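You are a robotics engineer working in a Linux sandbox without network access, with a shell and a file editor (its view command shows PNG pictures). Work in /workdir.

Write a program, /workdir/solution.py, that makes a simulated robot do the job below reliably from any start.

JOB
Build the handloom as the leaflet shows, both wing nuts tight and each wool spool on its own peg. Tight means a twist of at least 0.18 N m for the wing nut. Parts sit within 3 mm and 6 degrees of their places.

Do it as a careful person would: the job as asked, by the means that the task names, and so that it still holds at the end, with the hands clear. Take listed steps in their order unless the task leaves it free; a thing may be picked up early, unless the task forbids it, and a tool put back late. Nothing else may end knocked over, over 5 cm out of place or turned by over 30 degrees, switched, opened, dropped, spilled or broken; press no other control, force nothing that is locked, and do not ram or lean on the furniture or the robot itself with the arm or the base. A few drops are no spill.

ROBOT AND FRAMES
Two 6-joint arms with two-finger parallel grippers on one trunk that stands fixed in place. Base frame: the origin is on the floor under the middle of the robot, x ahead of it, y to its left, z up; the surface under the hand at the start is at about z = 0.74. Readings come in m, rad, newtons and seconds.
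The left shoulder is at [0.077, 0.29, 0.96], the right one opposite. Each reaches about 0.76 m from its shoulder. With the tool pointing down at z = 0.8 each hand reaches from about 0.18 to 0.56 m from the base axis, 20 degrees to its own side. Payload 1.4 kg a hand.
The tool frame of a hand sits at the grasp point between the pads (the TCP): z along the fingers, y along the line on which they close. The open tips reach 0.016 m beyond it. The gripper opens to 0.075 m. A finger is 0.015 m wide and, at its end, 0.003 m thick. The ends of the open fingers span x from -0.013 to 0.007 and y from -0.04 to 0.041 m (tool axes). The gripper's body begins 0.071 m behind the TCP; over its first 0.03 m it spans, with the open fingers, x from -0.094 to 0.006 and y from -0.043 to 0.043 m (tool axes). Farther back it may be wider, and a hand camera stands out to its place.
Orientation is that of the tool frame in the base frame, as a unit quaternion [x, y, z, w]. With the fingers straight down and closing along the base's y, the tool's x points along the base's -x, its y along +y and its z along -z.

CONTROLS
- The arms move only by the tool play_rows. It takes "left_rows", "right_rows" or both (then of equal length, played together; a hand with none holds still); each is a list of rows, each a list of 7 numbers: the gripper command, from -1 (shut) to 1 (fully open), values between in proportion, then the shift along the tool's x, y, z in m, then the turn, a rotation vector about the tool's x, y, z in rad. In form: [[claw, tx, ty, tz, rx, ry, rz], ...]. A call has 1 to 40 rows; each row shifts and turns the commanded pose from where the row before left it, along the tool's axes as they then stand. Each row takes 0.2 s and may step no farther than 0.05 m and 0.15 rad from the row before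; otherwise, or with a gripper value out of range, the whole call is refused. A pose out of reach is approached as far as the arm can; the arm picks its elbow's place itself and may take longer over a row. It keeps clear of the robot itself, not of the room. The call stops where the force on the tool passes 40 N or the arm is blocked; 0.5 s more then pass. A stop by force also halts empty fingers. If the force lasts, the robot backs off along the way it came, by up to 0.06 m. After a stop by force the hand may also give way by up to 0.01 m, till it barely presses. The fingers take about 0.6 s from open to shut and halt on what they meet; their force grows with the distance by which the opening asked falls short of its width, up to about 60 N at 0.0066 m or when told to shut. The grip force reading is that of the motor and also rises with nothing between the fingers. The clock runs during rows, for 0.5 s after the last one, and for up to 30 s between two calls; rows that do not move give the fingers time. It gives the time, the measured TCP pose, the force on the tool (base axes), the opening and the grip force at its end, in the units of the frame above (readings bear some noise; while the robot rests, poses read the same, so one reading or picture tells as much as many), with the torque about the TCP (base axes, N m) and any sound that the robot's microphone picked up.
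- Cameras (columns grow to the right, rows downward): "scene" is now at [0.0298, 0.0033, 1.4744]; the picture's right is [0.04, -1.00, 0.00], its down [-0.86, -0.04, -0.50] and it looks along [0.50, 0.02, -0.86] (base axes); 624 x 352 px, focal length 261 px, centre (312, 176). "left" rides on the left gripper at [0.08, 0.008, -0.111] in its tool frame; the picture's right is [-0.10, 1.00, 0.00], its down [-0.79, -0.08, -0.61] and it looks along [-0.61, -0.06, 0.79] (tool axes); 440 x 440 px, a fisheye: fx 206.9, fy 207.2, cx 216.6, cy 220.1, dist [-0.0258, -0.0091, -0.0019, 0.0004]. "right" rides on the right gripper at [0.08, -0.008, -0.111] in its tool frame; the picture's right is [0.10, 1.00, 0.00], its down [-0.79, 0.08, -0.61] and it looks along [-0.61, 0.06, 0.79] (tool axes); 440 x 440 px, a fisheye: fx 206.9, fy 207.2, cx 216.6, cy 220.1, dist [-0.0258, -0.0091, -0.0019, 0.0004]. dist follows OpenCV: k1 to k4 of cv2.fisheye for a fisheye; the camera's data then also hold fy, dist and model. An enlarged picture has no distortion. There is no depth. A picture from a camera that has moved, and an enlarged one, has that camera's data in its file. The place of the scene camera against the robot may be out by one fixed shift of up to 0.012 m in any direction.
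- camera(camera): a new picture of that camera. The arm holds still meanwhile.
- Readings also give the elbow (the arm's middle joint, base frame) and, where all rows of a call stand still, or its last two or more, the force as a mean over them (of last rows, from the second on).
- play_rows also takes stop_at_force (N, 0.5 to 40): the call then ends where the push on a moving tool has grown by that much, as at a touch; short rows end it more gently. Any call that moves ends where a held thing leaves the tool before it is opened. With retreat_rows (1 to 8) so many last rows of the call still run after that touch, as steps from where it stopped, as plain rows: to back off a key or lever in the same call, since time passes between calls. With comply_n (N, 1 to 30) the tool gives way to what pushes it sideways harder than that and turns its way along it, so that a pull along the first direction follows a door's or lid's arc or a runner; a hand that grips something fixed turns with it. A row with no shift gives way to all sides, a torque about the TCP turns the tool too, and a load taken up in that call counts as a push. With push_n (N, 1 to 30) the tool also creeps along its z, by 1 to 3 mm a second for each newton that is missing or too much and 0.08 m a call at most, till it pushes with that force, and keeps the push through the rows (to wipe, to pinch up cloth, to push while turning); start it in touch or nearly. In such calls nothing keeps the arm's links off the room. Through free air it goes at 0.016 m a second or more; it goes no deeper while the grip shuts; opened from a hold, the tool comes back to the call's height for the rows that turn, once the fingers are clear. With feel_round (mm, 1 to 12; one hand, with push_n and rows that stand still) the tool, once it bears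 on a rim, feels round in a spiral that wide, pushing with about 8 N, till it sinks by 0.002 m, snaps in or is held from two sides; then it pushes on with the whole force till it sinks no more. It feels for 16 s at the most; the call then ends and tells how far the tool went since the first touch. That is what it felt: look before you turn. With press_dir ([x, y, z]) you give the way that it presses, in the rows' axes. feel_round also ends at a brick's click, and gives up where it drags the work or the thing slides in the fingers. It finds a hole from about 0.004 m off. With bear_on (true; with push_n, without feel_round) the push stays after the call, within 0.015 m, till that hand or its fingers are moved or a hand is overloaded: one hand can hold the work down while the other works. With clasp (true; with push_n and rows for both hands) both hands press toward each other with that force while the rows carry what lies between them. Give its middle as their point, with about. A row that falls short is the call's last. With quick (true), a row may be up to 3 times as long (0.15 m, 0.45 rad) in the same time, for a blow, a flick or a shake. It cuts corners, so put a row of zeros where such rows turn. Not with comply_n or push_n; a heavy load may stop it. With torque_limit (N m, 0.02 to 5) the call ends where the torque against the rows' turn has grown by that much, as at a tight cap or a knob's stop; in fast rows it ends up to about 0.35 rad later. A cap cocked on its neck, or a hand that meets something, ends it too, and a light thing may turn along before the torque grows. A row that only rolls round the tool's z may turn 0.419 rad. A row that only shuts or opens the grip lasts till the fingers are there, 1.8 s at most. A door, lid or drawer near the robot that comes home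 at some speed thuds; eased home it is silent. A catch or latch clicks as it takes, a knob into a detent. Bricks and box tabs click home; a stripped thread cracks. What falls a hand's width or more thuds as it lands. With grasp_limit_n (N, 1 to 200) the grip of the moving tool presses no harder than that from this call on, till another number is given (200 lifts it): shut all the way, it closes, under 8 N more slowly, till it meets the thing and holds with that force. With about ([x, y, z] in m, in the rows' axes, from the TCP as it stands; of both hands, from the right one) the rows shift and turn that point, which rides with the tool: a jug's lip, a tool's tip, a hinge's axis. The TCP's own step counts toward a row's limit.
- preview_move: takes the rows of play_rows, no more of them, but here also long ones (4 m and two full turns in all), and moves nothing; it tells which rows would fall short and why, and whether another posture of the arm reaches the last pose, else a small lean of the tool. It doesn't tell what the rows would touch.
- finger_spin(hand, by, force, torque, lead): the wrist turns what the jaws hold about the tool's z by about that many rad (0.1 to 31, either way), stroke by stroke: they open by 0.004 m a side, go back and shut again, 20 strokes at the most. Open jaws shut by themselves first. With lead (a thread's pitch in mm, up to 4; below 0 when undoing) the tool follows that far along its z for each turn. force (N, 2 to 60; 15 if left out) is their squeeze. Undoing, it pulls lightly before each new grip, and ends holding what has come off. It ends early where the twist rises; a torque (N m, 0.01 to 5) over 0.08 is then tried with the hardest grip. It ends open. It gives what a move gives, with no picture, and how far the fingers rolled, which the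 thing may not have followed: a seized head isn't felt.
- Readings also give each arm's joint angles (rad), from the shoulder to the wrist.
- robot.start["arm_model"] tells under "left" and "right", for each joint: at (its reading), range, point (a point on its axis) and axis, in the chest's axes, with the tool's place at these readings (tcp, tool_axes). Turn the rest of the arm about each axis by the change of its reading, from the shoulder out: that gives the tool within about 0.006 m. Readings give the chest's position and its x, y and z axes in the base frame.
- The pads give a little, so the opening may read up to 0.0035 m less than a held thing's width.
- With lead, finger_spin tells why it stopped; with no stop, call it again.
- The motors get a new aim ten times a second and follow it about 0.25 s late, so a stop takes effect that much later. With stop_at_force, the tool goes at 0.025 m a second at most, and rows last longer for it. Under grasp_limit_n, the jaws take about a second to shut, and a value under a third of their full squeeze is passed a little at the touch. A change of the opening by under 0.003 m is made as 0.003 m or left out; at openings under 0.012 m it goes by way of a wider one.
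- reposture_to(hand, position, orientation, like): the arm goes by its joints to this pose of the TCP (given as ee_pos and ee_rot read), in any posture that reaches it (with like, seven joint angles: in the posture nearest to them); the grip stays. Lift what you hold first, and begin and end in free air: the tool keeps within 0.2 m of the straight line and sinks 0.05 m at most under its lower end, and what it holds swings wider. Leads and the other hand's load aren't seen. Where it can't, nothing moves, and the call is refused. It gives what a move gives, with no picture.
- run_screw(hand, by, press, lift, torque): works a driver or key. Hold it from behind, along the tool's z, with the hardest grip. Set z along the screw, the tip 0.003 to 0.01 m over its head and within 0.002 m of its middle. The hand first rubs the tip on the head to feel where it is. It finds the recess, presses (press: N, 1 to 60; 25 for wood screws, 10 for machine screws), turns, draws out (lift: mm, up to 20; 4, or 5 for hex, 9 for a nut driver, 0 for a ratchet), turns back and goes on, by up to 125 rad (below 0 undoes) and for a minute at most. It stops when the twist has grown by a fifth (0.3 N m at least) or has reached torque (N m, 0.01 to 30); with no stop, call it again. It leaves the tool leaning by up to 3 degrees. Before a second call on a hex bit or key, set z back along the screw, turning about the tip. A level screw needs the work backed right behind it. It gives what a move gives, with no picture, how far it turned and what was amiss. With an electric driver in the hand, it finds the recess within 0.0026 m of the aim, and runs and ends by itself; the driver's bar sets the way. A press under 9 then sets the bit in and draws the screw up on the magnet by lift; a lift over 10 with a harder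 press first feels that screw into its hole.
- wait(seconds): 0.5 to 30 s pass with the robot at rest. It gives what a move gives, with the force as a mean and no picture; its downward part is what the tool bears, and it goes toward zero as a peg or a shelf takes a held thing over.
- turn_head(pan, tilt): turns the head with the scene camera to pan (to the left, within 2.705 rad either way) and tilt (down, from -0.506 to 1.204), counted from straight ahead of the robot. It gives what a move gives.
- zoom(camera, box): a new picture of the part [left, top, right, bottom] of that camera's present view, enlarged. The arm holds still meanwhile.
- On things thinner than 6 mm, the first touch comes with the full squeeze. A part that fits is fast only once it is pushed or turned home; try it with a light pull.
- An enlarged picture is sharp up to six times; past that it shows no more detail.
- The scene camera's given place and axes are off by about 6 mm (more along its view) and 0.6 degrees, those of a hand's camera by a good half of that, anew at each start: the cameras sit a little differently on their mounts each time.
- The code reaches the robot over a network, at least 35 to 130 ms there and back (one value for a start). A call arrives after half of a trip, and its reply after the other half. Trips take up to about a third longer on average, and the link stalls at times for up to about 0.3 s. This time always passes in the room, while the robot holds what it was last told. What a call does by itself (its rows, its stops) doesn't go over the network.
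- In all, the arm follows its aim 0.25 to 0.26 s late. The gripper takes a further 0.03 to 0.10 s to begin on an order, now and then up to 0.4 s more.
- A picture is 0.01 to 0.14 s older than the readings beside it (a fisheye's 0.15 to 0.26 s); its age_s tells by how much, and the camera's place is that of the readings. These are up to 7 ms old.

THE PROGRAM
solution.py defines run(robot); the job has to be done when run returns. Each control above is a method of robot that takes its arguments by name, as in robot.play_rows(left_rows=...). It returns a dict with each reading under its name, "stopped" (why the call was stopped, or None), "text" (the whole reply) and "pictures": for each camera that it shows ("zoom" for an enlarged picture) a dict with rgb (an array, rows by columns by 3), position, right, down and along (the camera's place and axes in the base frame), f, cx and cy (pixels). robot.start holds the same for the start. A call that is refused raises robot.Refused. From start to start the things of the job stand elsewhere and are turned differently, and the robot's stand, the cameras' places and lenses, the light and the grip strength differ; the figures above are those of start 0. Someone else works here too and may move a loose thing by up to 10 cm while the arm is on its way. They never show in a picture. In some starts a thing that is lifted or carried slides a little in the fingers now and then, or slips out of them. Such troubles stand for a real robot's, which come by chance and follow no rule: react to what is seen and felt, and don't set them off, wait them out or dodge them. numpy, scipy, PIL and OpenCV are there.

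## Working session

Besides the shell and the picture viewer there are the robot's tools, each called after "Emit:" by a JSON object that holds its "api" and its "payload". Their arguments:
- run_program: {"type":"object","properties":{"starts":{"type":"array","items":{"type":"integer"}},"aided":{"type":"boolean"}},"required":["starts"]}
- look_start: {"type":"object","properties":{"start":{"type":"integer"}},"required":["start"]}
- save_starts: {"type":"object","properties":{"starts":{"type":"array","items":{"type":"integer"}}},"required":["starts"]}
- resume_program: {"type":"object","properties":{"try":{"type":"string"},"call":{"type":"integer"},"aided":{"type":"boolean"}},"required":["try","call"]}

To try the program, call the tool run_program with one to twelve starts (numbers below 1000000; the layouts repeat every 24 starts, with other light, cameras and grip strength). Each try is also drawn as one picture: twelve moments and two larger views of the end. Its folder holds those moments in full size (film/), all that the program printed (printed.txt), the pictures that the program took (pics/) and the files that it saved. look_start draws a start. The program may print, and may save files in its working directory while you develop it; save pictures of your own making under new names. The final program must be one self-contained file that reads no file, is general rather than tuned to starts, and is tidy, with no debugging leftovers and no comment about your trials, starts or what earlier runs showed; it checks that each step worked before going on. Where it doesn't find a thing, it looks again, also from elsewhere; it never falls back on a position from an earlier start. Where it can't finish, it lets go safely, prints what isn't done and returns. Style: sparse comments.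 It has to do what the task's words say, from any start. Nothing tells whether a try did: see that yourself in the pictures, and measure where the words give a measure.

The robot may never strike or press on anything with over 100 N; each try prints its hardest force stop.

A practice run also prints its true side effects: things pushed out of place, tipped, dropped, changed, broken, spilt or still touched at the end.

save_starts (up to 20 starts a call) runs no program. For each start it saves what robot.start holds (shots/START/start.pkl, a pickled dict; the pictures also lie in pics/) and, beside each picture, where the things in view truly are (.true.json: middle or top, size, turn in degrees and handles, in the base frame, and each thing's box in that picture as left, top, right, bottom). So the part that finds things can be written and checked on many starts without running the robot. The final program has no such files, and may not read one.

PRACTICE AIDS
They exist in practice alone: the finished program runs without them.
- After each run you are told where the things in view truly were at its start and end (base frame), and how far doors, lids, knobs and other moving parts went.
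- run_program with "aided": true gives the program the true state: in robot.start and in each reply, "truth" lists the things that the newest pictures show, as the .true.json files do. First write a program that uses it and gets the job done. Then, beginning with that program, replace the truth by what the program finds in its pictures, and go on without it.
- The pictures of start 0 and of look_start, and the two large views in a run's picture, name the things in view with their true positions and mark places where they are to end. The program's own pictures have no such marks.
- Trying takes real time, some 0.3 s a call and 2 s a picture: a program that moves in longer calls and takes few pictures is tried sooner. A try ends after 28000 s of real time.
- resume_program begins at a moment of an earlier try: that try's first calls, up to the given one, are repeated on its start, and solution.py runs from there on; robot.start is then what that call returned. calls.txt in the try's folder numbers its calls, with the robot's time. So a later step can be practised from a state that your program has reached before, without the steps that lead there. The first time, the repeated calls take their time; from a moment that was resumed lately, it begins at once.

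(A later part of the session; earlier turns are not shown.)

```bash
cd /workdir && cat hook.py dev.py mk.sh crop.py mont.py py; cat /tmp/sv.py; cat /tmp/p.py; for f in x/e5.py x/e6.py x/e9.py; do echo "--- $f"; cat $f; done
```

```text
# ======================= development hooks (never in the final file)
import pickle, time, traceback, os, sys
from PIL import Image
np.set_printoptions(precision=2,suppress=True,linewidth=200)
LOG=[None]
def log(*a):
    if LOG[0] is None: LOG[0]=open('log.txt','w')
    print(ROBOT[0].calls,*[(x*1e3 if isinstance(x,(np.ndarray,np.floating)) else x) for x in a],file=LOG[0],flush=True)
ROBOT=[None]
class Proxy:
    def __init__(s,r,calls=0): s.r=r;s.start=r.start;s.Refused=r.Refused;s.calls=calls;s.truth=r.start.get('truth');s.last=None
    def __getattr__(s,k):
        if k.startswith('__'): raise AttributeError(k)
        def f(**kw):
            out=getattr(s.r,k)(**kw);s.calls+=1
            if out.get('truth'): s.truth=out['truth']
            if k not in('camera','zoom'): s.last=out
            if out.get('stopped'): log('STOPPED',k,out['stopped'])
            for line in out['text'].split('\n'):
                if any(w in line for w in('sound','heard','thud','click','crack')): log('SOUND',line)
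            return out
        return f
def draw(view,nodes,blockers=(),scale=1.5,spacing=3):
    im=cv2.resize(view.rgb.astype(np.uint8),None,fx=scale,fy=scale,interpolation=cv2.INTER_CUBIC)
    for node,P,T,w in outline(view,nodes,blockers,spacing):
        uv=(view.project(apply(node.T,P))+0.5)*scale-0.5
        for (u,v),k in zip(uv,w): cv2.circle(im,(int(round(u*16)),int(round(v*16))),11,(0,255,0) if k==1 else (255,0,255),-1,cv2.LINE_AA,4)
    return im
class Pk(pickle.Pickler):
    def persistent_id(s,o):
        if isinstance(o,Proxy): return ('robot',)
        if isinstance(o,Shape):
            for k,v in SHAPES.items():
                if v is o: return ('shape',k)
        if isinstance(o,type) and globals().get(o.__name__) is o and o.__module__==Job.__module__: return ('cls',o.__name__)
class Un(pickle.Unpickler):
    def persistent_load(s,p): return ROBOT[0] if p[0]=='robot' else SHAPES[p[1]] if p[0]=='shape' else globals()[p[1]]
def flat(o,memo):
    if isinstance(o,Proxy): return ('robot',)
    if isinstance(o,Shape):
        for k,v in SHAPES.items():
            if v is o: return ('shape',k)
    if isinstance(o,(Node,Cell,Chain,Slot,Shape)):
        if id(o) not in memo:
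            memo[id(o)]=None;memo[id(o)]=(type(o).__name__,{k:flat(v,memo) for k,v in o.__dict__.items() if k!='reply'})
        return ('obj',id(o))
    if isinstance(o,(list,tuple)): return ('list',[flat(x,memo) for x in o])
    if isinstance(o,dict): return ('dict',[(flat(k,memo),flat(v,memo)) for k,v in o.items()])
    return ('val',o)
def unflat(root,memo):
    made={i:object.__new__(globals()[c]) for i,(c,_) in memo.items()}
    def u(x):
        t=x[0]
        return ROBOT[0] if t=='robot' else SHAPES[x[1]] if t=='shape' else made[x[1]] if t=='obj' else [u(y) for y in x[1]] if t=='list' else {u(a):u(b) for a,b in x[1]} if t=='dict' else x[1]
    for i,(c,d) in memo.items(): made[i].__dict__.update({k:u(v) for k,v in d.items()})
    return u(root)
def checkpoint(job,tag=''):
    memo={};root=flat(job,memo);pickle.dump((root,memo,ROBOT[0].calls),open('ck%d.pkl'%ROBOT[0].calls,'wb'));log('CHECKPOINT',tag)
def restore(path):
    root,memo,calls=pickle.load(open(path,'rb'));ROBOT[0].calls=calls;return unflat(root,memo)
def kind_of(n): return ([k for k in ('post','lower beam','top beam','bracket','rod','spool','nut') if k in n]+[None])[0]
def truth_pose(t):
    k=kind_of(t['name']);x,y,z=t['centre'];a=(t['yaw']+90)*DEG
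    T=pose((x,y,z if k=='rod' else t['foot_top_z'][0]),yaw=a-(np.pi/2 if k=='nut' else 0))
    return T@pose((0.017,0,0)) if k=='bracket' else T
def truth_world(job,things):
    S=SHAPES;rod=[t for t in things if 'rod' in t['name']][0];b=np.array(rod['centre'])-[0.075,-0.3195,0.015]
    job.tray=Node('tray',pose(b+[0.075,0,-0.006]),S['tray']);job.base=Node('base',pose(b),S['base'])
    job.marks=[job.tray,Node('rim',job.tray.T,S['rim'],job.tray),job.base]
    job.solid.append(Node('leaflet',pose(b+[0.285,0.015,-0.006]),S['leaflet']))
    job.parts=[Part(t['name'].replace(' wool',''),kind_of(t['name']),truth_pose(t)) for t in things if kind_of(t['name'])]
def truth_of(part):
    c=apply(part.T,part.shape.middle);ts=[t for t in (ROBOT[0].truth or []) if kind_of(t['name'])==part.kind]
    if not ts: return 'no truth'
    t=min(ts,key=lambda t:norm(c-t['centre']));return 'est-true %s tilt %.1f/%s'%(((c-t['centre'])*1e3).round(1),tilt_of(part.T)/DEG,t['tilt'])
SAVE=dict(pics=True,raw=False)
_look=Cell.look
def look(self,arm,foci=(),free=None,**kw):
    t0=time.time();T0=arm.tool.T;got=[];old=arm.pictures;q=arm.q;before={n:n.T for n in (free or {})};pre=[];h0=arm.held and arm.held.local
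    def pics(*f):
        v=old(*f);got.extend(v);pre.append(arm.tool.T);return v
    arm.pictures=pics
    try: return _look(self,arm,foci,free,**kw)
    finally:
        del arm.pictures
        if got:
            d=between(pre[0],arm.tool.T);n=ROBOT[0].calls
            txt=' | '.join('%s %d/%.2f d%s'%(k.name,k.points,k.match,(lambda e:np.r_[e[:3]*1e3,e[3:]/DEG].round(1))(between(T,k.T))) for k,T in before.items())
            log('look',arm.side[0],'creep',str((between(T0,pre[0])[:3]*1e3).round(1)),'agree %.2f'%agreement(self.marks+self.parts),'tool',str(np.r_[d[:3]*1e3,d[3:]/DEG].round(1)),txt,('held %d/%.2f d%s '%(arm.held.points,arm.held.match,(lambda e:np.r_[e[:3]*1e3,e[3:]/DEG].round(1))(between(h0,arm.held.local)))+truth_of(arm.held)) if arm.held else '','%.1fs'%(time.time()-t0))
            if SAVE['pics']:
                os.makedirs('o',exist_ok=True)
                Image.fromarray(np.hstack([draw(v,self.marks+self.parts+arm.tips,self.blockers(arm)) for v in got])).save('o/%04d.jpg'%n,quality=85)
            if SAVE['raw']:
                os.makedirs('raw',exist_ok=True);memo={};root=flat((self,arm,[{k:(v.astype(np.uint8) if k=='rgb' else v) for k,v in w.__dict__.items() if k!='maps'} for w in got]),memo)
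                for i,(c,dd) in memo.items():
                    if c=='Arm': dd.pop('pictures',None)
                pickle.dump((root,memo),open('raw/%04d.pkl'%n,'wb'))
Cell.look=look
Cell.note=lambda self,*a:log(*a)
_follow=Arm.follow
def follow(self,path,**kw):
    try: return _follow(self,path,**kw)
    finally:
        d=between(self.tool_at(path[-1]),self.tool.T);r=self.reply
        log('  move',self.side[0],len(path),'miss',str(np.r_[d[:3]*1e3,d[3:]/DEG].round(1)),'F',r.get(self.side+'_mean force',r[self.side+'_force']),'gap %.1f'%(self.gap*1e3))
Arm.follow=follow
def begin(robot,ck=None):
    ROBOT[0]=Proxy(robot)
    if ck: return restore(ck)
    job=Job(ROBOT[0]);truth_world(job,robot.start['truth']);return job
def guarded(f):
    def run(robot):
        try: f(robot)
        except Exception as e:
            log(traceback.format_exc());print('EXC',repr(e))
    return run
def park0(job):
    for arm in job.arms:
        arm.read(job.robot.reposture_to(hand=arm.side,position=[0.12,0.6*arm.out,1.0],orientation=[-arm.out*np.sin(0.6),np.cos(0.6),0,0]))
        arm.aim=pose((0.12,0.6*arm.out,1.0),yaw=1.2*arm.out)@DOWN
import glob, json, pickle, sys, time
for _f in sorted(glob.glob('/workdir/src/*.py')):
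    exec(compile(open(_f).read(),_f,'exec'))
from PIL import Image
np.set_printoptions(precision=2,suppress=True,linewidth=170)
def load(path):
    j=json.load(open(path[:-4]+'.json')); j={k:(np.array(v) if isinstance(v,list) else v) for k,v in j.items()}
    j['rgb']=np.array(Image.open(path).convert('RGB')); return j
def draw(view,nodes,blockers=(),scale=2,spacing=3):
    im=cv2.resize(view.rgb.astype(np.uint8),None,fx=scale,fy=scale,interpolation=cv2.INTER_CUBIC)
    for node,P,T,w in outline(view,nodes,blockers,spacing):
        uv=(view.project(apply(node.T,P))+0.5)*scale-0.5
        for (u,v),k in zip(uv,w): cv2.circle(im,(int(round(u*16)),int(round(v*16))),14,(0,255,0) if k==1 else (255,0,255),-1,cv2.LINE_AA,4)
    return im
def save(name,ims,cols=2):
    h=max(i.shape[0] for i in ims);w=max(i.shape[1] for i in ims);rows=(len(ims)+cols-1)//cols
    M=np.zeros((h*rows,w*cols,3),np.uint8)
    for k,i in enumerate(ims): M[(k//cols)*h:(k//cols)*h+i.shape[0],(k%cols)*w:(k%cols)*w+i.shape[1]]=i
    Image.fromarray(M).save('/workdir/v/'+name+'.png')
def world0(S):
    tray=Node('tray',pose((0.405,0.01,0.74)),S['tray'])
    N=[tray,Node('rim',tray.T,S['rim'],tray),Node('base',pose((0.33,0.01,0.746)),S['base']),
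       Node('post0',pose((0.454,-0.19,0.747)),S['post']),Node('post1',pose((0.526,-0.19,0.747)),S['post']),
       Node('low',pose((0.528,0.01,0.754)),S['lower beam']),Node('top',pose((0.458,0.01,0.754)),S['top beam']),
       Node('rod',pose((0.405,-0.309,0.761),yaw=np.pi/2),S['rod'])]
    for x,y,a in ((0.488,0.186,-136),(0.446,0.342,96)):
        N.append(Node('br',pose((x,y,0.746),yaw=(a+90)*DEG)@pose((0.017,0,0)),S['bracket']))
    for x,y in ((0.417,0.285),(0.287,0.35),(0.527,0.345),(0.316,0.278)): N.append(Node('sp',pose((x,y,0.746)),S['spool']))
    for x,y,a in ((0.269,-0.184,97),(0.337,-0.199,-147)): N.append(Node('nut',pose((x,y,0.746),yaw=a*DEG),S['nut']))
    return N
_d,_s=draw,save
_h=open('/workdir/hook.py').read();exec(compile(_h[:_h.index("SAVE=dict")],'hook','exec'));draw2=draw;draw,save=_d,_s
def raw(path):
    root,memo=pickle.load(open(path,'rb'))
    job,arm,vs=unflat(root,memo);views=[]
    for d in vs:
        v=object.__new__(View);v.__dict__.update(d);v.rgb=v.rgb.astype(np.float32);v.maps={};views.append(v)
    for a in job.arms:
        for n,(s,_,_) in zip(a.body,[(FINGERS[x][k],0,0) for k in (0,1) for x in (1,-1)]): n.shape=s
    for n in job.marks: n.kind=n.name
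    return job,arm,views
class _R: calls=0
def ck(path):
    ROBOT[0]=_R();return restore(path)
#!/bin/bash
# mk.sh [experiment.py]: solution.py = src + hooks + experiment
cd /workdir; if [ -n "$1" ]; then cat src/*.py hook.py $1 > solution.py; else cat src/*.py > solution.py; fi; python3 -m py_compile solution.py && wc -l solution.py
import sys
from PIL import Image
# crop.py out cols size files... : right-most panel of overlays
fs=sys.argv[4:];cols=int(sys.argv[2]);s=int(sys.argv[3]);M=Image.new('RGB',(s*cols,s*((len(fs)+cols-1)//cols)))
for k,f in enumerate(fs):
    i=Image.open(f);i=i.crop((660,0,1320,660)).resize((s,s),Image.LANCZOS);M.paste(i,(k%cols*s,k//cols*s))
M.save(sys.argv[1])
import sys
from PIL import Image
def mont(out,files,cols=2,scale=1.0):
    ims=[Image.open(f).convert('RGB') for f in files]
    ims=[i.resize((int(i.width*scale),int(i.height*scale)),Image.LANCZOS) for i in ims]
    w=max(i.width for i in ims);h=max(i.height for i in ims)
    rows=(len(ims)+cols-1)//cols
    M=Image.new('RGB',(w*cols,h*rows))
    for k,i in enumerate(ims): M.paste(i,((k%cols)*w,(k//cols)*h))
    M.save(out)
if __name__=='__main__':
    mont(sys.argv[1],sys.argv[4:],int(sys.argv[2]),float(sys.argv[3]))
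#!/bin/bash
cd /workdir; PYTHONPATH=/workdir:$PYTHONPATH OMP_NUM_THREADS=1 OPENBLAS_NUM_THREADS=1 exec python3 "$@"
from dev import *
Scene.note=lambda s,*a: VERB and print(*[x*1e3 if isinstance(x,np.ndarray) else x for x in a])
VERB=len(sys.argv)<4
ims=[]
for s in map(int,sys.argv[1:]):
    sc,big,truth=pickle.load(open(f'mos/{s}.pkl','rb'));t0=time.time()
    mid=dict(big,rgb=cv2.resize(big['rgb'],None,fx=.5,fy=.5,interpolation=cv2.INTER_AREA),f=big['f']/2,cx=big['cx']/2,cy=big['cy']/2)
    eye=Node('head',camera_pose(big));view=overhead([View(mid,eye)],np.array([0.15,-0.74]),np.array([0.9,0.66]))
    S=Scene();S.locate(view,S.rim if 0 else S.tray,None,0,0,[]) if 0 else None
    rim=Node('rim',np.eye(4),SHAPES['rim']);best=search(view,rim,turned(EZ,span(4,1)*DEG),patch([0.46,-0.03,TABLE],0.14,0.2,0.004),[],4)
    S.tray.T=best[0][1];refine(view,S.tray,[S.rim])
    S.locate(view,S.base,patch(apply(S.tray.T,[-0.075,0,0.006]),0.11,0.11,0.004),30,3,[S.rim])
    fit([view],S.marks,{eye:spread(0.1,8,0.6,0.01),S.tray:spread(9,.01,.01,1),S.base:spread(9,.01,.01,1)},S.marks,(4,3,2,1.5))
    m=[n.match for n in S.marks]
    try: S.locate(view,S.leaflet,patch(apply(S.tray.T,[0.22,0,0]),0.08,0.1,0.004),20,2,S.marks)
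    except Setback as e: print(e)
    t1=time.time()
    for kind in KINDS.values():
        for k in range(kind.count):
            if not S.find(view,kind,[]): print('missing',kind.name);break
    rod=[t for t in truth if 'rod' in t['name']][0];off=np.array(rod['centre'])-[0,-0.3195,0.021]-S.tray.p
    print('==',s,'%.1f %.1f s'%(t1-t0,time.time()-t1),np.array(m),'leaflet %.2f'%S.leaflet.match,apply(inv(S.tray.T),S.leaflet.p)*1e3,'%.0f'%(yaw_of(S.leaflet.T)/DEG),'off',off*1e3)
    ring=apply(S.tray.T,grid(span(0.15,0.01),[-0.42,0.42],[0]));S.white=np.median(view.sample(view.project(ring)),axis=0)
    txt=[]
    for p in S.parts:
        c=apply(p.T,p.shape.middle)+off;t=min([t for t in truth if kind_of(t['name'])==p.kind.name],key=lambda t:norm(c-t['centre']))
        e=wrap(yaw_of(p.T)-yaw_of(truth_pose(t)),2*np.pi/p.kind.order)/DEG*(p.kind.name!='spool')
        txt.append('%s %.2f %.0f/%.0f%s'%(p.name[:3],p.sure,norm(c-t['centre'])*1e3,e,' '+t['name'][:3]+str(S.colour(view,p)) if p.kind.name=='spool' else ''))
    print('  ',' | '.join(txt))
    ims.append(draw(view,S.marks+S.parts+[S.leaflet],S.marks+S.parts,scale=1))
save('a',ims[:2],1)
from dev import *
class R: pass
def truth_world(things):
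    S=SHAPES;rod=[t for t in things if 'rod' in t['name']][0];b=np.array(rod['centre'])-[0.075,-0.319,0.015]
    tray=Node('tray',pose(b+[0.075,0,-0.006]),S['tray'])
    W=dict(tray=tray,rim=Node('rim',tray.T,S['rim'],tray),base=Node('base',pose(b),S['base']),leaflet=Node('leaflet',pose(b+[0.285,0.015,-0.006]),S['leaflet']),stand=Node('stand',np.eye(4),STAND),table=Node('table',np.eye(4),TABLETOP))
    P=[]
    for t in things:
        n=t['name'];x,y,z=t['centre'];a=(t['yaw']+90)*DEG;z0=t['foot_top_z'][0]
        k=[k for k in ('post','lower beam','top beam','bracket','rod','spool','nut') if k in n]
        if not k: continue
        k=k[0];T=pose((x,y,z if k=='rod' else z0),yaw=a-(np.pi/2 if k=='nut' else 0))
        if k=='bracket':T=T@pose((0.017,0,0))
        node=Node(n,T,S[k]);node.kind=k;P.append(node)
    return W,P
def shot_things(s):
    th={}
    for c in ['scene','left','right']:
        for t in json.load(open(f'shots/{s}/pics/000_{c}.true.json'))['things']: th[(t['name'],tuple(t['centre']))]=t
    return list(th.values())
leans=np.arange(-20,66,7.5)
def low(z,lean): return z+2.4*abs(np.sin(2*lean*DEG))
GR={'post':Grasps([((0,0,150),0,l,15,abs(l-25)/100) for l in np.arange(-20,81,10)]),
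 'lower beam':Grasps([((0,y,low(9,l)),a,l,34,(y/90)**2) for y in range(-105,106,15) for a in (90,-90) for l in leans]),
 'top beam':Grasps([((0,y,low(6,l)),a,l,34,(y/90)**2) for y in range(-75,76,25) for a in (90,-90) for l in leans]),
 'bracket':Grasps([((0,0,low(8,l)),a,l,32,0) for a in (0,180) for l in leans],[((-47,0,low(10,l)),a,l,16,1) for a in (0,180) for l in leans]),
 'rod':Grasps([((0,y,low(-1,l)),90,l,14,(y/70)**2) for y in range(-60,61,20) for l in leans]),
 'spool':Grasps([((0,0,z),0,l,35.4,abs(z-30)/40) for z in (28,36) for l in leans]),
 'nut':Grasps([((0,0,low(7.6,l)),0,l,17,0) for l in leans])}
yaws=lambda n:turned(EZ,np.arange(n)*2*np.pi/n)
one=np.eye(4)[None]
mis=np.array([0,7,-7,14,-14,21,-21])
PICK={'post':(yaws(4),0),'lower beam':(turned(EY,mis*DEG,np.array([0,0,0.011])),(mis/12)**2),'top beam':(turned(EY,mis*DEG,np.array([0,0,0.008])),(mis/12)**2),'bracket':(one,0),'rod':((turned(EY,np.arange(-3,4)*15*DEG)[:,None]@yaws(2)).reshape(-1,4,4),0),'spool':(yaws(24),0),'nut':(yaws(2),0)}
PUT=dict(PICK,**{'lower beam':(one,0),'top beam':(one,0),'nut':(yaws(24),0)})
SL=[('post',(40,100,4),30),('post',(40,-100,4),30),('lower beam',(40,0,38),174),('bracket',(40,-100,108),104),('bracket',(40,100,108),104),('rod',(5,0,121),30),('top beam',(40,0,172),40),('nut',(40,100,202),10),('nut',(40,-100,202),10)]+[('spool',(-47,y,24),42) for y in (-99,-33,33,99)]
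def best(arm,k,part,T,table,h,obs):
    V,c=table[k];G=GR[k];tools=((T@V)[:,None]@G.T).reshape(-1,4,4)
    cost,way=rate(arm,tools,np.tile(G.width,len(V)),Node('p',T,part.shape),h,obs)
    cost=cost.reshape(len(V),-1)+np.reshape(c,(-1,1))
    return cost.min(0),cost.argmin(0)
if __name__=='__main__':
  for s in map(int,sys.argv[1:]):
    r=R();r.start=pickle.load(open(f'shots/{s}/start.pkl','rb'));arms=[Arm(r,h) for h in ('left','right')]
    W,P=truth_world(shot_things(s));todo=list(P);print('== start',s,W['base'].p);t0=time.time()
    for k,g,h in SL:
        goal=W['base'].T@pose(np.array(g)*MM);res=[];cands=[p for p in todo if p.kind==k]
        if k=='spool':cands=[p for p in cands if {-99:'orange',-33:'cream',33:'blue',99:'red'}[g[1]] in p.name]
        if not cands: print('missing',k);continue
        info=[]
        for arm in arms:
            put=None
            for p in cands:
                obs=list(W.values())+[n for n in P if n is not p]
                if put is None: put=best(arm,k,p,goal,PUT,h*MM,obs)
                pick=best(arm,k,p,p.T,PICK,0.04,obs);tot=pick[0]+put[0]+GR[k].cost;i=tot.argmin()
                res.append((tot[i],arm.side,p,i,pick[1][i],put[1][i],pick[0][i],put[0][i]));info.append('%s %.1f/%.1f'%(arm.side[0],pick[0].min(),put[0].min()))
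        c,side,p,i,a,b,ca,cb=min(res,key=lambda x:x[0]);G=GR[k].T[i]
        if np.isfinite(c):
            if c>2.5 or k=='lower beam':print('  %-10s %4d %s cost %.1f (%.1f %.1f) at %s z-dir %s v%d %d'%(k,g[1],side,c,ca,cb,(apply(G,PAD)*1e3).round(),G[:3,2],a,b))
        else: print('  %-10s %4d NONE'%(k,g[1]),info)
        p.T=goal;todo.remove(p)
    print('  %.0f s'%(time.time()-t0))
--- x/e5.py
@guarded
def run(robot):
    job=begin(robot);park0(job);arm=job.arms[1];rng=np.random.default_rng(1);out=[]
    s=int(os.getcwd().split('start')[-1])
    b,u,n,nd={0:(6,12,1,1),1:(6,8,1,2),2:(6,20,1,3),3:(10,12,2,5),5:(4,5,1,1),7:(10,20,2,2),9:(3,12,1,1),11:(15,30,3,3)}[s]
    cmd=lambda Q:arm.play(list(arm.unfold(np.array(Q))[1]))
    for k,(p,yaw,lean) in enumerate((((0.37,-0.09,0.95),90,20),((0.45,0.0,0.97),30,40),((0.3,-0.3,0.92),0,0))):
        T=pose(p,yaw=yaw*DEG)@turned(EY,-lean*DEG)@DOWN
        job.travel(arm,T)
        way=np.where(arm.solve(T)[0]-arm.solve(raised(T,0.01))[0]<-0.002,-1,1)
        for i in range(12):
            G=moved(T,rng.normal(0,1,6)*spread(3,3,0.5,0.5));q1=arm.solve(G)[0];q0=arm.solve(raised(G,b*MM))[0]
            q0=q1-way*np.maximum(way*(q1-q0),u*1e-3);F=way*FRICTION
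            t0=time.time()
            cmd([q0-F]*3+list(np.linspace(q0,q1,n+1)[1:]+F)+[q1+F]*2)
            m1=q1-arm.q;t1=time.time()-t0
            q2=arm.solve(raised(G,-6*MM))[0]
            cmd(list(np.linspace(q1,q2,nd+1)[1:]+F)+[q2+F]*2)
            out.append((k,way,m1,q2-arm.q,arm.jacobian(q1),q2-q1,t1))
    pickle.dump(out,open('out.pkl','wb'))
--- x/e6.py
@guarded
def run(robot):
    job=begin(robot,'/workdir/runs/023_start0/ck395.pkl');park0(job)
    slot=job.slots[8];slot.place=np.array([40,-100,200])*MM;slot.gates=np.array([[4,0.5]])*MM
    GRASPS['nut']=Grasps([((0,0,7.6),0,0,17,0)])
    arm,part,i,seat,way,place,way_out=job.choose(slot)
    log('plan',arm.side,part.p,place[:3,0])
    job.take(arm,part,i,seat,way);checkpoint(job,'nut held')
    seat=inv(job.base.T)@place
    at=lambda dz:raised(job.base.T@seat,dz)@inv(part.local)
    look=lambda:job.look(arm,[part.p+box(-20,20,-20,20,-15,20)*MM],{job.base:spread(0.5,0.05,0.05,0.3)})
    job.travel(arm,at(0.025));look()
    job.steer(arm,lambda:at(0.008),0.014*EZ,lambda:apply(part.local,slot.keys),0.5*MM,look)
    checkpoint(job,'nut over stud')
    arm.glide(at(0.0),step=0.002);look();log('nut at',apply(inv(job.base.T),part.p))
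    checkpoint(job,'nut on stud')
--- x/e9.py
@guarded
def run(robot):
    job=begin(robot,'/workdir/runs/025_start0/ck455.pkl');arm=job.arms[1];part=arm.held
    R=job.robot
    def nut(): return [(t['centre'],t['yaw'],t['tilt']) for t in R.truth if 'nut' in t['name'] and t['centre'][2]>0.9]
    def look(tag=None):
        focus=[part.p+box(-20,20,-20,20,-5,20)*MM]
        job.look(arm,focus,{job.base:spread(0.5,0.05,0.05,0.3),part:spread(1,1.5,0.3,5)})
        if tag: log(tag,apply(inv(job.base.T),part.p),'yaw %.0f'%(yaw_of(part.T)/DEG),nut())
    arm.held=None;part.ride(job.base)
    log(arm.low,arm.high)
    G=pose((0,0,0.0095))@DOWN@pose(-PAD)
    part.T=pose(part.p,yaw=60*DEG)
    for k in range(14):
        arm.jaws(0.054,rows=4)
        a=yaw_of(arm.tool.T@inv(DOWN));a0=wrap(yaw_of(part.T)-np.pi/2,np.pi)+np.pi/2
        a0=a0 if a0<125*DEG else a0-np.pi/2*0
        at=lambda a,dz=0:pose(part.p+[0,0,dz],yaw=a)@G
        arm.glide(*[at(x,0.003) for x in np.linspace(a,a0,8)[1:]],step=0.012);look('before')
        arm.jaws(0.03,rows=3)
        job.steer(arm,lambda:at(a0),0.014*EZ,lambda:[PAD],1.2*MM,look)
        arm.jaws(0,rows=5,grasp_limit_n=200)
        T=arm.tool.T;c=part.p;M=[]
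        for j in range(1,7):
            arm.glide(raised(turned(EZ,-j*(a0+55*DEG)/6,c)@T,-0.0001*j),step=0.012);M.append(R.last['right_moment'][2])
        log('gap',arm.gap,'Mz',M,'q',arm.q[-1],'yaw %.0f'%(yaw_of(arm.tool.T@inv(DOWN))/DEG))
        part.T=pose(part.p,yaw=yaw_of(arm.tool.T@inv(DOWN)));checkpoint(job)
        if max(M)>0.3: break
    arm.jaws(0.04,rows=4);look('end')
```

View /workdir/start0/pics/000_scene.png

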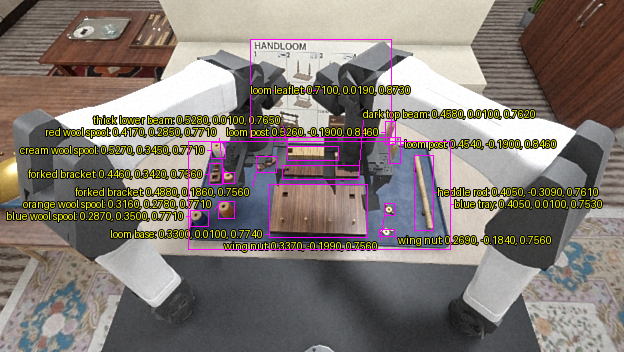

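```bash
cd /workdir && rm src/h_job.py && cat > src/h_cell.py <<'EOF'


class Cell(Scene):
    pass


class Job(Cell):
    pass
EOF
./py /tmp/sv.py 13 9
```

```text
   try post [ 493.79 -234.01  747.02] 1.00 0.86 174
   try post [ 564.52 -233.85  747.03] 1.00 0.83 188
   try post [ 564.55 -233.87  747.03] 1.00 0.83 183
   try lower beam [576.51 -36.84 740.  ] 0.91 0.85 230
   try lower beam [576.51 -33.19 740.  ] 0.70 0.87 234
   try lower beam [576.51 -36.84 740.  ] 0.64 0.85 230
   try lower beam [576.69   0.73 740.  ] 0.61 0.64 226
   try lower beam [242.12  20.57 740.  ] 0.60 0.26 234
   try lower beam [240.71  -3.97 740.  ] 0.60 0.35 234
   try top beam [502.04 -33.56 746.  ] 0.72 0.90 191
   try top beam [502.04 -33.61 746.  ] 0.59 0.89 192
   try top beam [ 442.55 -364.99  753.7 ] 0.58 0.50 202
   try top beam [246.47   3.06 740.  ] 0.55 0.67 191
   try top beam [246.44  -5.72 740.  ] 0.55 0.67 191
   try top beam [242.54  33.5  740.  ] 0.55 0.30 192
   try rod [ 440.81 -352.38  760.7 ] 0.83 0.92 135
   try rod [220.83 -94.32 747.  ] 0.80 0.64 130
   try rod [ 220.61 -194.62  747.  ] 0.79 0.54 132
   try rod [221.31  22.98 747.  ] 0.79 0.65 132
   try rod [222.04 161.22 747.  ] 0.76 0.65 129
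   try rod [223.37 -83.73 747.  ] 0.71 0.51 130
   try spool [367.82 196.31 740.  ] 0.88 0.82 75
   try spool [566.43 259.06 740.  ] 0.83 0.87 83
   try spool [299.83 305.13 740.  ] 0.59 0.84 78
   try spool [426.08 159.7  740.  ] 0.56 0.38 79
   try spool [666.  218.8 740. ] 0.42 0.32 85
   try spool [ 272.04 -273.61  753.7 ] 0.40 0.29 77
   try spool [566.43 259.06 740.  ] 0.83 0.87 83
   try spool [299.83 305.13 740.  ] 0.59 0.84 78
   try spool [433.24 163.52 740.  ] 0.58 0.37 81
   try spool [426.08 159.7  740.  ] 0.56 0.38 79
   try spool [666.  218.8 740. ] 0.42 0.32 85
   try spool [ 272.04 -273.61  753.7 ] 0.40 0.29 77
   try spool [299.83 305.13 740.  ] 0.59 0.84 78
   try spool [433.24 163.52 740.  ] 0.58 0.37 81
   try spool [491.95 309.45 746.  ] 0.57 0.85 84
   try spool [426.08 159.7  740.  ] 0.56 0.38 79
   try spool [666.  218.8 740. ] 0.42 0.32 85
   try spool [ 272.04 -273.61  753.7 ] 0.40 0.29 77
   try spool [433.24 163.52 740.  ] 0.57 0.37 81
   try spool [491.95 309.45 746.  ] 0.57 0.85 84
   try spool [426.08 159.7  740.  ] 0.56 0.38 79
   try spool [666.  218.8 740. ] 0.42 0.32 85
   try spool [ 272.04 -273.61  753.7 ] 0.40 0.29 77
   try spool [610.36 572.47 740.  ] 0.28 0.22 91
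   try bracket [451.87 167.34 740.  ] 0.84 0.90 88
   try bracket [697.51 223.28 740.  ] 0.77 0.83 124
   try bracket [697.51 223.28 740.  ] 0.65 0.83 124
   try bracket [451.87 167.34 740.  ] 0.64 0.90 88
   try bracket [477.79 175.8  740.  ] 0.61 0.44 92
   try bracket [477.79 175.82 740.  ] 0.60 0.44 92
   try bracket [697.51 223.28 740.  ] 0.77 0.83 124
   try bracket [697.51 223.28 740.  ] 0.65 0.83 124
   try bracket [701.93 258.49 740.  ] 0.60 0.45 121
   try bracket [685.62 257.48 740.  ] 0.53 0.41 122
   try bracket [697.62 223.39 740.  ] 0.52 0.46 117
   try bracket [687.59 254.51 740.  ] 0.52 0.38 119
   try nut [ 298.21 -289.    746.  ] 0.88 0.70 45
   try nut [ 298.21 -288.99  746.  ] 0.84 0.69 44
   try nut [ 298.1 -289.   746. ] 0.68 0.55 45
   try nut [ 298.27 -289.08  746.  ] 0.63 0.64 39
   try nut [ 297.94 -288.94  746.  ] 0.54 0.48 45
   try nut [ 298.3  -288.99  746.  ] 0.54 0.49 41
   try nut [225.84 437.92 740.  ] 0.48 0.29 39
   try nut [226.68 561.7  740.  ] 0.47 0.45 42
   try nut [221.91   6.62 740.  ] 0.46 0.42 38
   try nut [222.05 -11.06 740.  ] 0.45 0.33 38
   try nut [ 222.01 -360.82  740.  ] 0.45 0.41 44
   try nut [221.99  15.63 740.  ] 0.42 0.40 36
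missing nut
== 13 1.6 12.1 s [0.51 0.79 0.87] leaflet 0.53 [198.01  -0.82   0.  ] -0 off [12.8  -5.96 -0.  ]
   pos 0.93 3/-0 | pos 0.92 1/-1 | low 0.88 18/-0 | top 0.81 11/-0 | rod 0.87 2/0 | spo 0.85 10/-0 cre[0.33 0.34 0.33] | spo 0.85 9/0 ora[0.53 0.31 0.16] | spo 0.71 11/-0 red[0.6  0.19 0.21] | spo 0.71 4/-0 blu[0.16 0.27 0.57] | bra 0.87 9/-0 | bra 0.80 3/-0 | nut 0.79 2/-0
   try post [ 530.53 -241.83  747.  ] 1.00 0.69 184
   try post [ 603.37 -241.86  746.99] 1.00 0.67 198
   try post [ 602.93 -241.77  746.99] 1.00 0.72 192
   try lower beam [615.55 -42.57 746.  ] 0.73 0.85 235
   try lower beam [615.56 -38.16 746.  ] 0.62 0.88 234
   try lower beam [ 276.06 -115.82  740.  ] 0.61 0.42 232
   try lower beam [ 277.27 -129.76  740.  ] 0.59 0.30 237
   try lower beam [276.42   7.03 740.  ] 0.59 0.37 236
   try lower beam [ 283.08 -218.44  740.  ] 0.58 0.31 242
   try top beam [543.27 -38.21 746.  ] 0.74 0.88 193
   try top beam [ 281.   -217.87  740.  ] 0.73 0.36 201
   try top beam [547.43 -37.51 740.  ] 0.60 0.87 193
   try top beam [ 485.48 -371.45  753.7 ] 0.59 0.59 200
   try top beam [ 279.59 -122.23  740.  ] 0.59 0.31 194
   try top beam [ 473.85 -371.29  753.7 ] 0.58 0.58 200
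   try rod [ 483.34 -358.79  760.7 ] 0.80 0.91 134
   try rod [505.84 -39.73 753.  ] 0.76 0.70 76
   try rod [ 474.67 -358.68  760.7 ] 0.75 0.88 134
   try rod [ 474.67 -358.68  760.7 ] 0.73 0.88 134
   try rod [ 474.69 -358.68  760.7 ] 0.73 0.88 134
   try rod [ 483.34 -358.79  760.7 ] 0.68 0.91 134
   try spool [344.57 245.67 740.  ] 0.92 0.89 79
   try spool [492.73 156.83 740.  ] 0.81 0.84 76
   try spool [740.49 234.3  740.  ] 0.75 0.81 85
   try spool [495.44 254.09 740.  ] 0.43 0.25 80
   try spool [ 270.91 -221.02  740.  ] 0.41 0.32 74
   try spool [315.69 225.16 753.7 ] 0.34 0.30 77
   try spool [492.73 156.83 740.  ] 0.81 0.84 76
   try spool [740.49 234.3  740.  ] 0.75 0.81 85
   try spool [495.44 254.09 740.  ] 0.43 0.25 80
   try spool [ 270.91 -221.02  740.  ] 0.41 0.32 74
   try spool [463.36 308.26 746.  ] 0.41 0.84 80
   try spool [482.06 153.32 740.  ] 0.33 0.34 76
   try spool [740.49 234.3  740.  ] 0.75 0.81 85
   try spool [539.96 301.33 740.  ] 0.43 0.39 86
   try spool [463.36 308.26 746.  ] 0.41 0.84 80
   try spool [ 270.91 -221.02  740.  ] 0.41 0.32 74
   try spool [ 280.26 -638.71  740.  ] 0.31 0.43 88
   try spool [267.4  548.34 740.  ] 0.24 0.25 83
   try spool [539.96 301.33 740.  ] 0.43 0.39 86
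   try spool [463.36 308.26 746.  ] 0.41 0.84 80
   try spool [ 270.91 -221.02  740.  ] 0.41 0.32 74
   try spool [ 280.26 -638.71  740.  ] 0.31 0.43 88
   try spool [267.4  548.34 740.  ] 0.24 0.25 83
   try spool [ 270.41 -344.64  740.  ] 0.24 0.16 80
   try bracket [524.56 265.18 740.  ] 0.69 0.84 117
   try bracket [524.55 265.18 740.  ] 0.66 0.84 117
   try bracket [619.3  300.17 740.  ] 0.64 0.85 113
   try bracket [619.3  300.17 740.  ] 0.58 0.85 113
   try bracket [533.66 302.67 740.  ] 0.54 0.45 113
   try bracket [540.8  306.16 740.  ] 0.53 0.46 104
   try bracket [619.3  300.17 740.  ] 0.64 0.85 113
   try bracket [619.3  300.17 740.  ] 0.58 0.85 113
   try bracket [583.93 303.13 740.  ] 0.52 0.41 105
   try bracket [576.79 305.41 753.7 ] 0.50 0.44 117
   try bracket [585.8 299.3 740. ] 0.49 0.42 103
   try bracket [618.06 293.73 740.  ] 0.46 0.45 112
   try nut [ 289.31 -241.    740.  ] 0.79 0.65 45
   try nut [ 289.22 -241.05  740.  ] 0.78 0.73 41
   try nut [ 456.95 -501.61  740.  ] 0.71 0.78 52
   try nut [ 289.3 -241.   740. ] 0.64 0.66 45
   try nut [ 289.59 -240.97  740.  ] 0.60 0.59 45
   try nut [ 456.96 -501.61  740.  ] 0.58 0.78 43
   try nut [ 456.95 -501.61  740.  ] 0.71 0.78 52
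   try nut [ 456.96 -501.61  740.  ] 0.58 0.78 43
   try nut [ 456.99 -501.55  740.  ] 0.55 0.54 53
   try nut [ 456.99 -501.55  740.  ] 0.48 0.54 54
   try nut [602.43  90.48 746.  ] 0.48 0.36 38
   try nut [ 456.98 -501.57  740.  ] 0.43 0.45 51
== 9 1.7 11.9 s [0.61 0.58 0.83] leaflet 0.37 [197.62   0.23  -0.  ] -0 off [-29.18   0.55   0.  ]
   pos 0.85 3/-3 | pos 0.86 3/-1 | low 0.79 12/-0 | top 0.81 10/-0 | rod 0.86 1/-1 | spo 0.90 7/0 red[0.61 0.18 0.21] | spo 0.82 8/0 blu[0.17 0.27 0.56] | spo 0.78 9/0 ora[0.53 0.31 0.16] | spo 0.63 3/0 cre[0.33 0.34 0.33] | bra 0.76 10/-0 | bra 0.75 13/0 | nut 0.75 5/-0 | nut 0.74 4/-0
```

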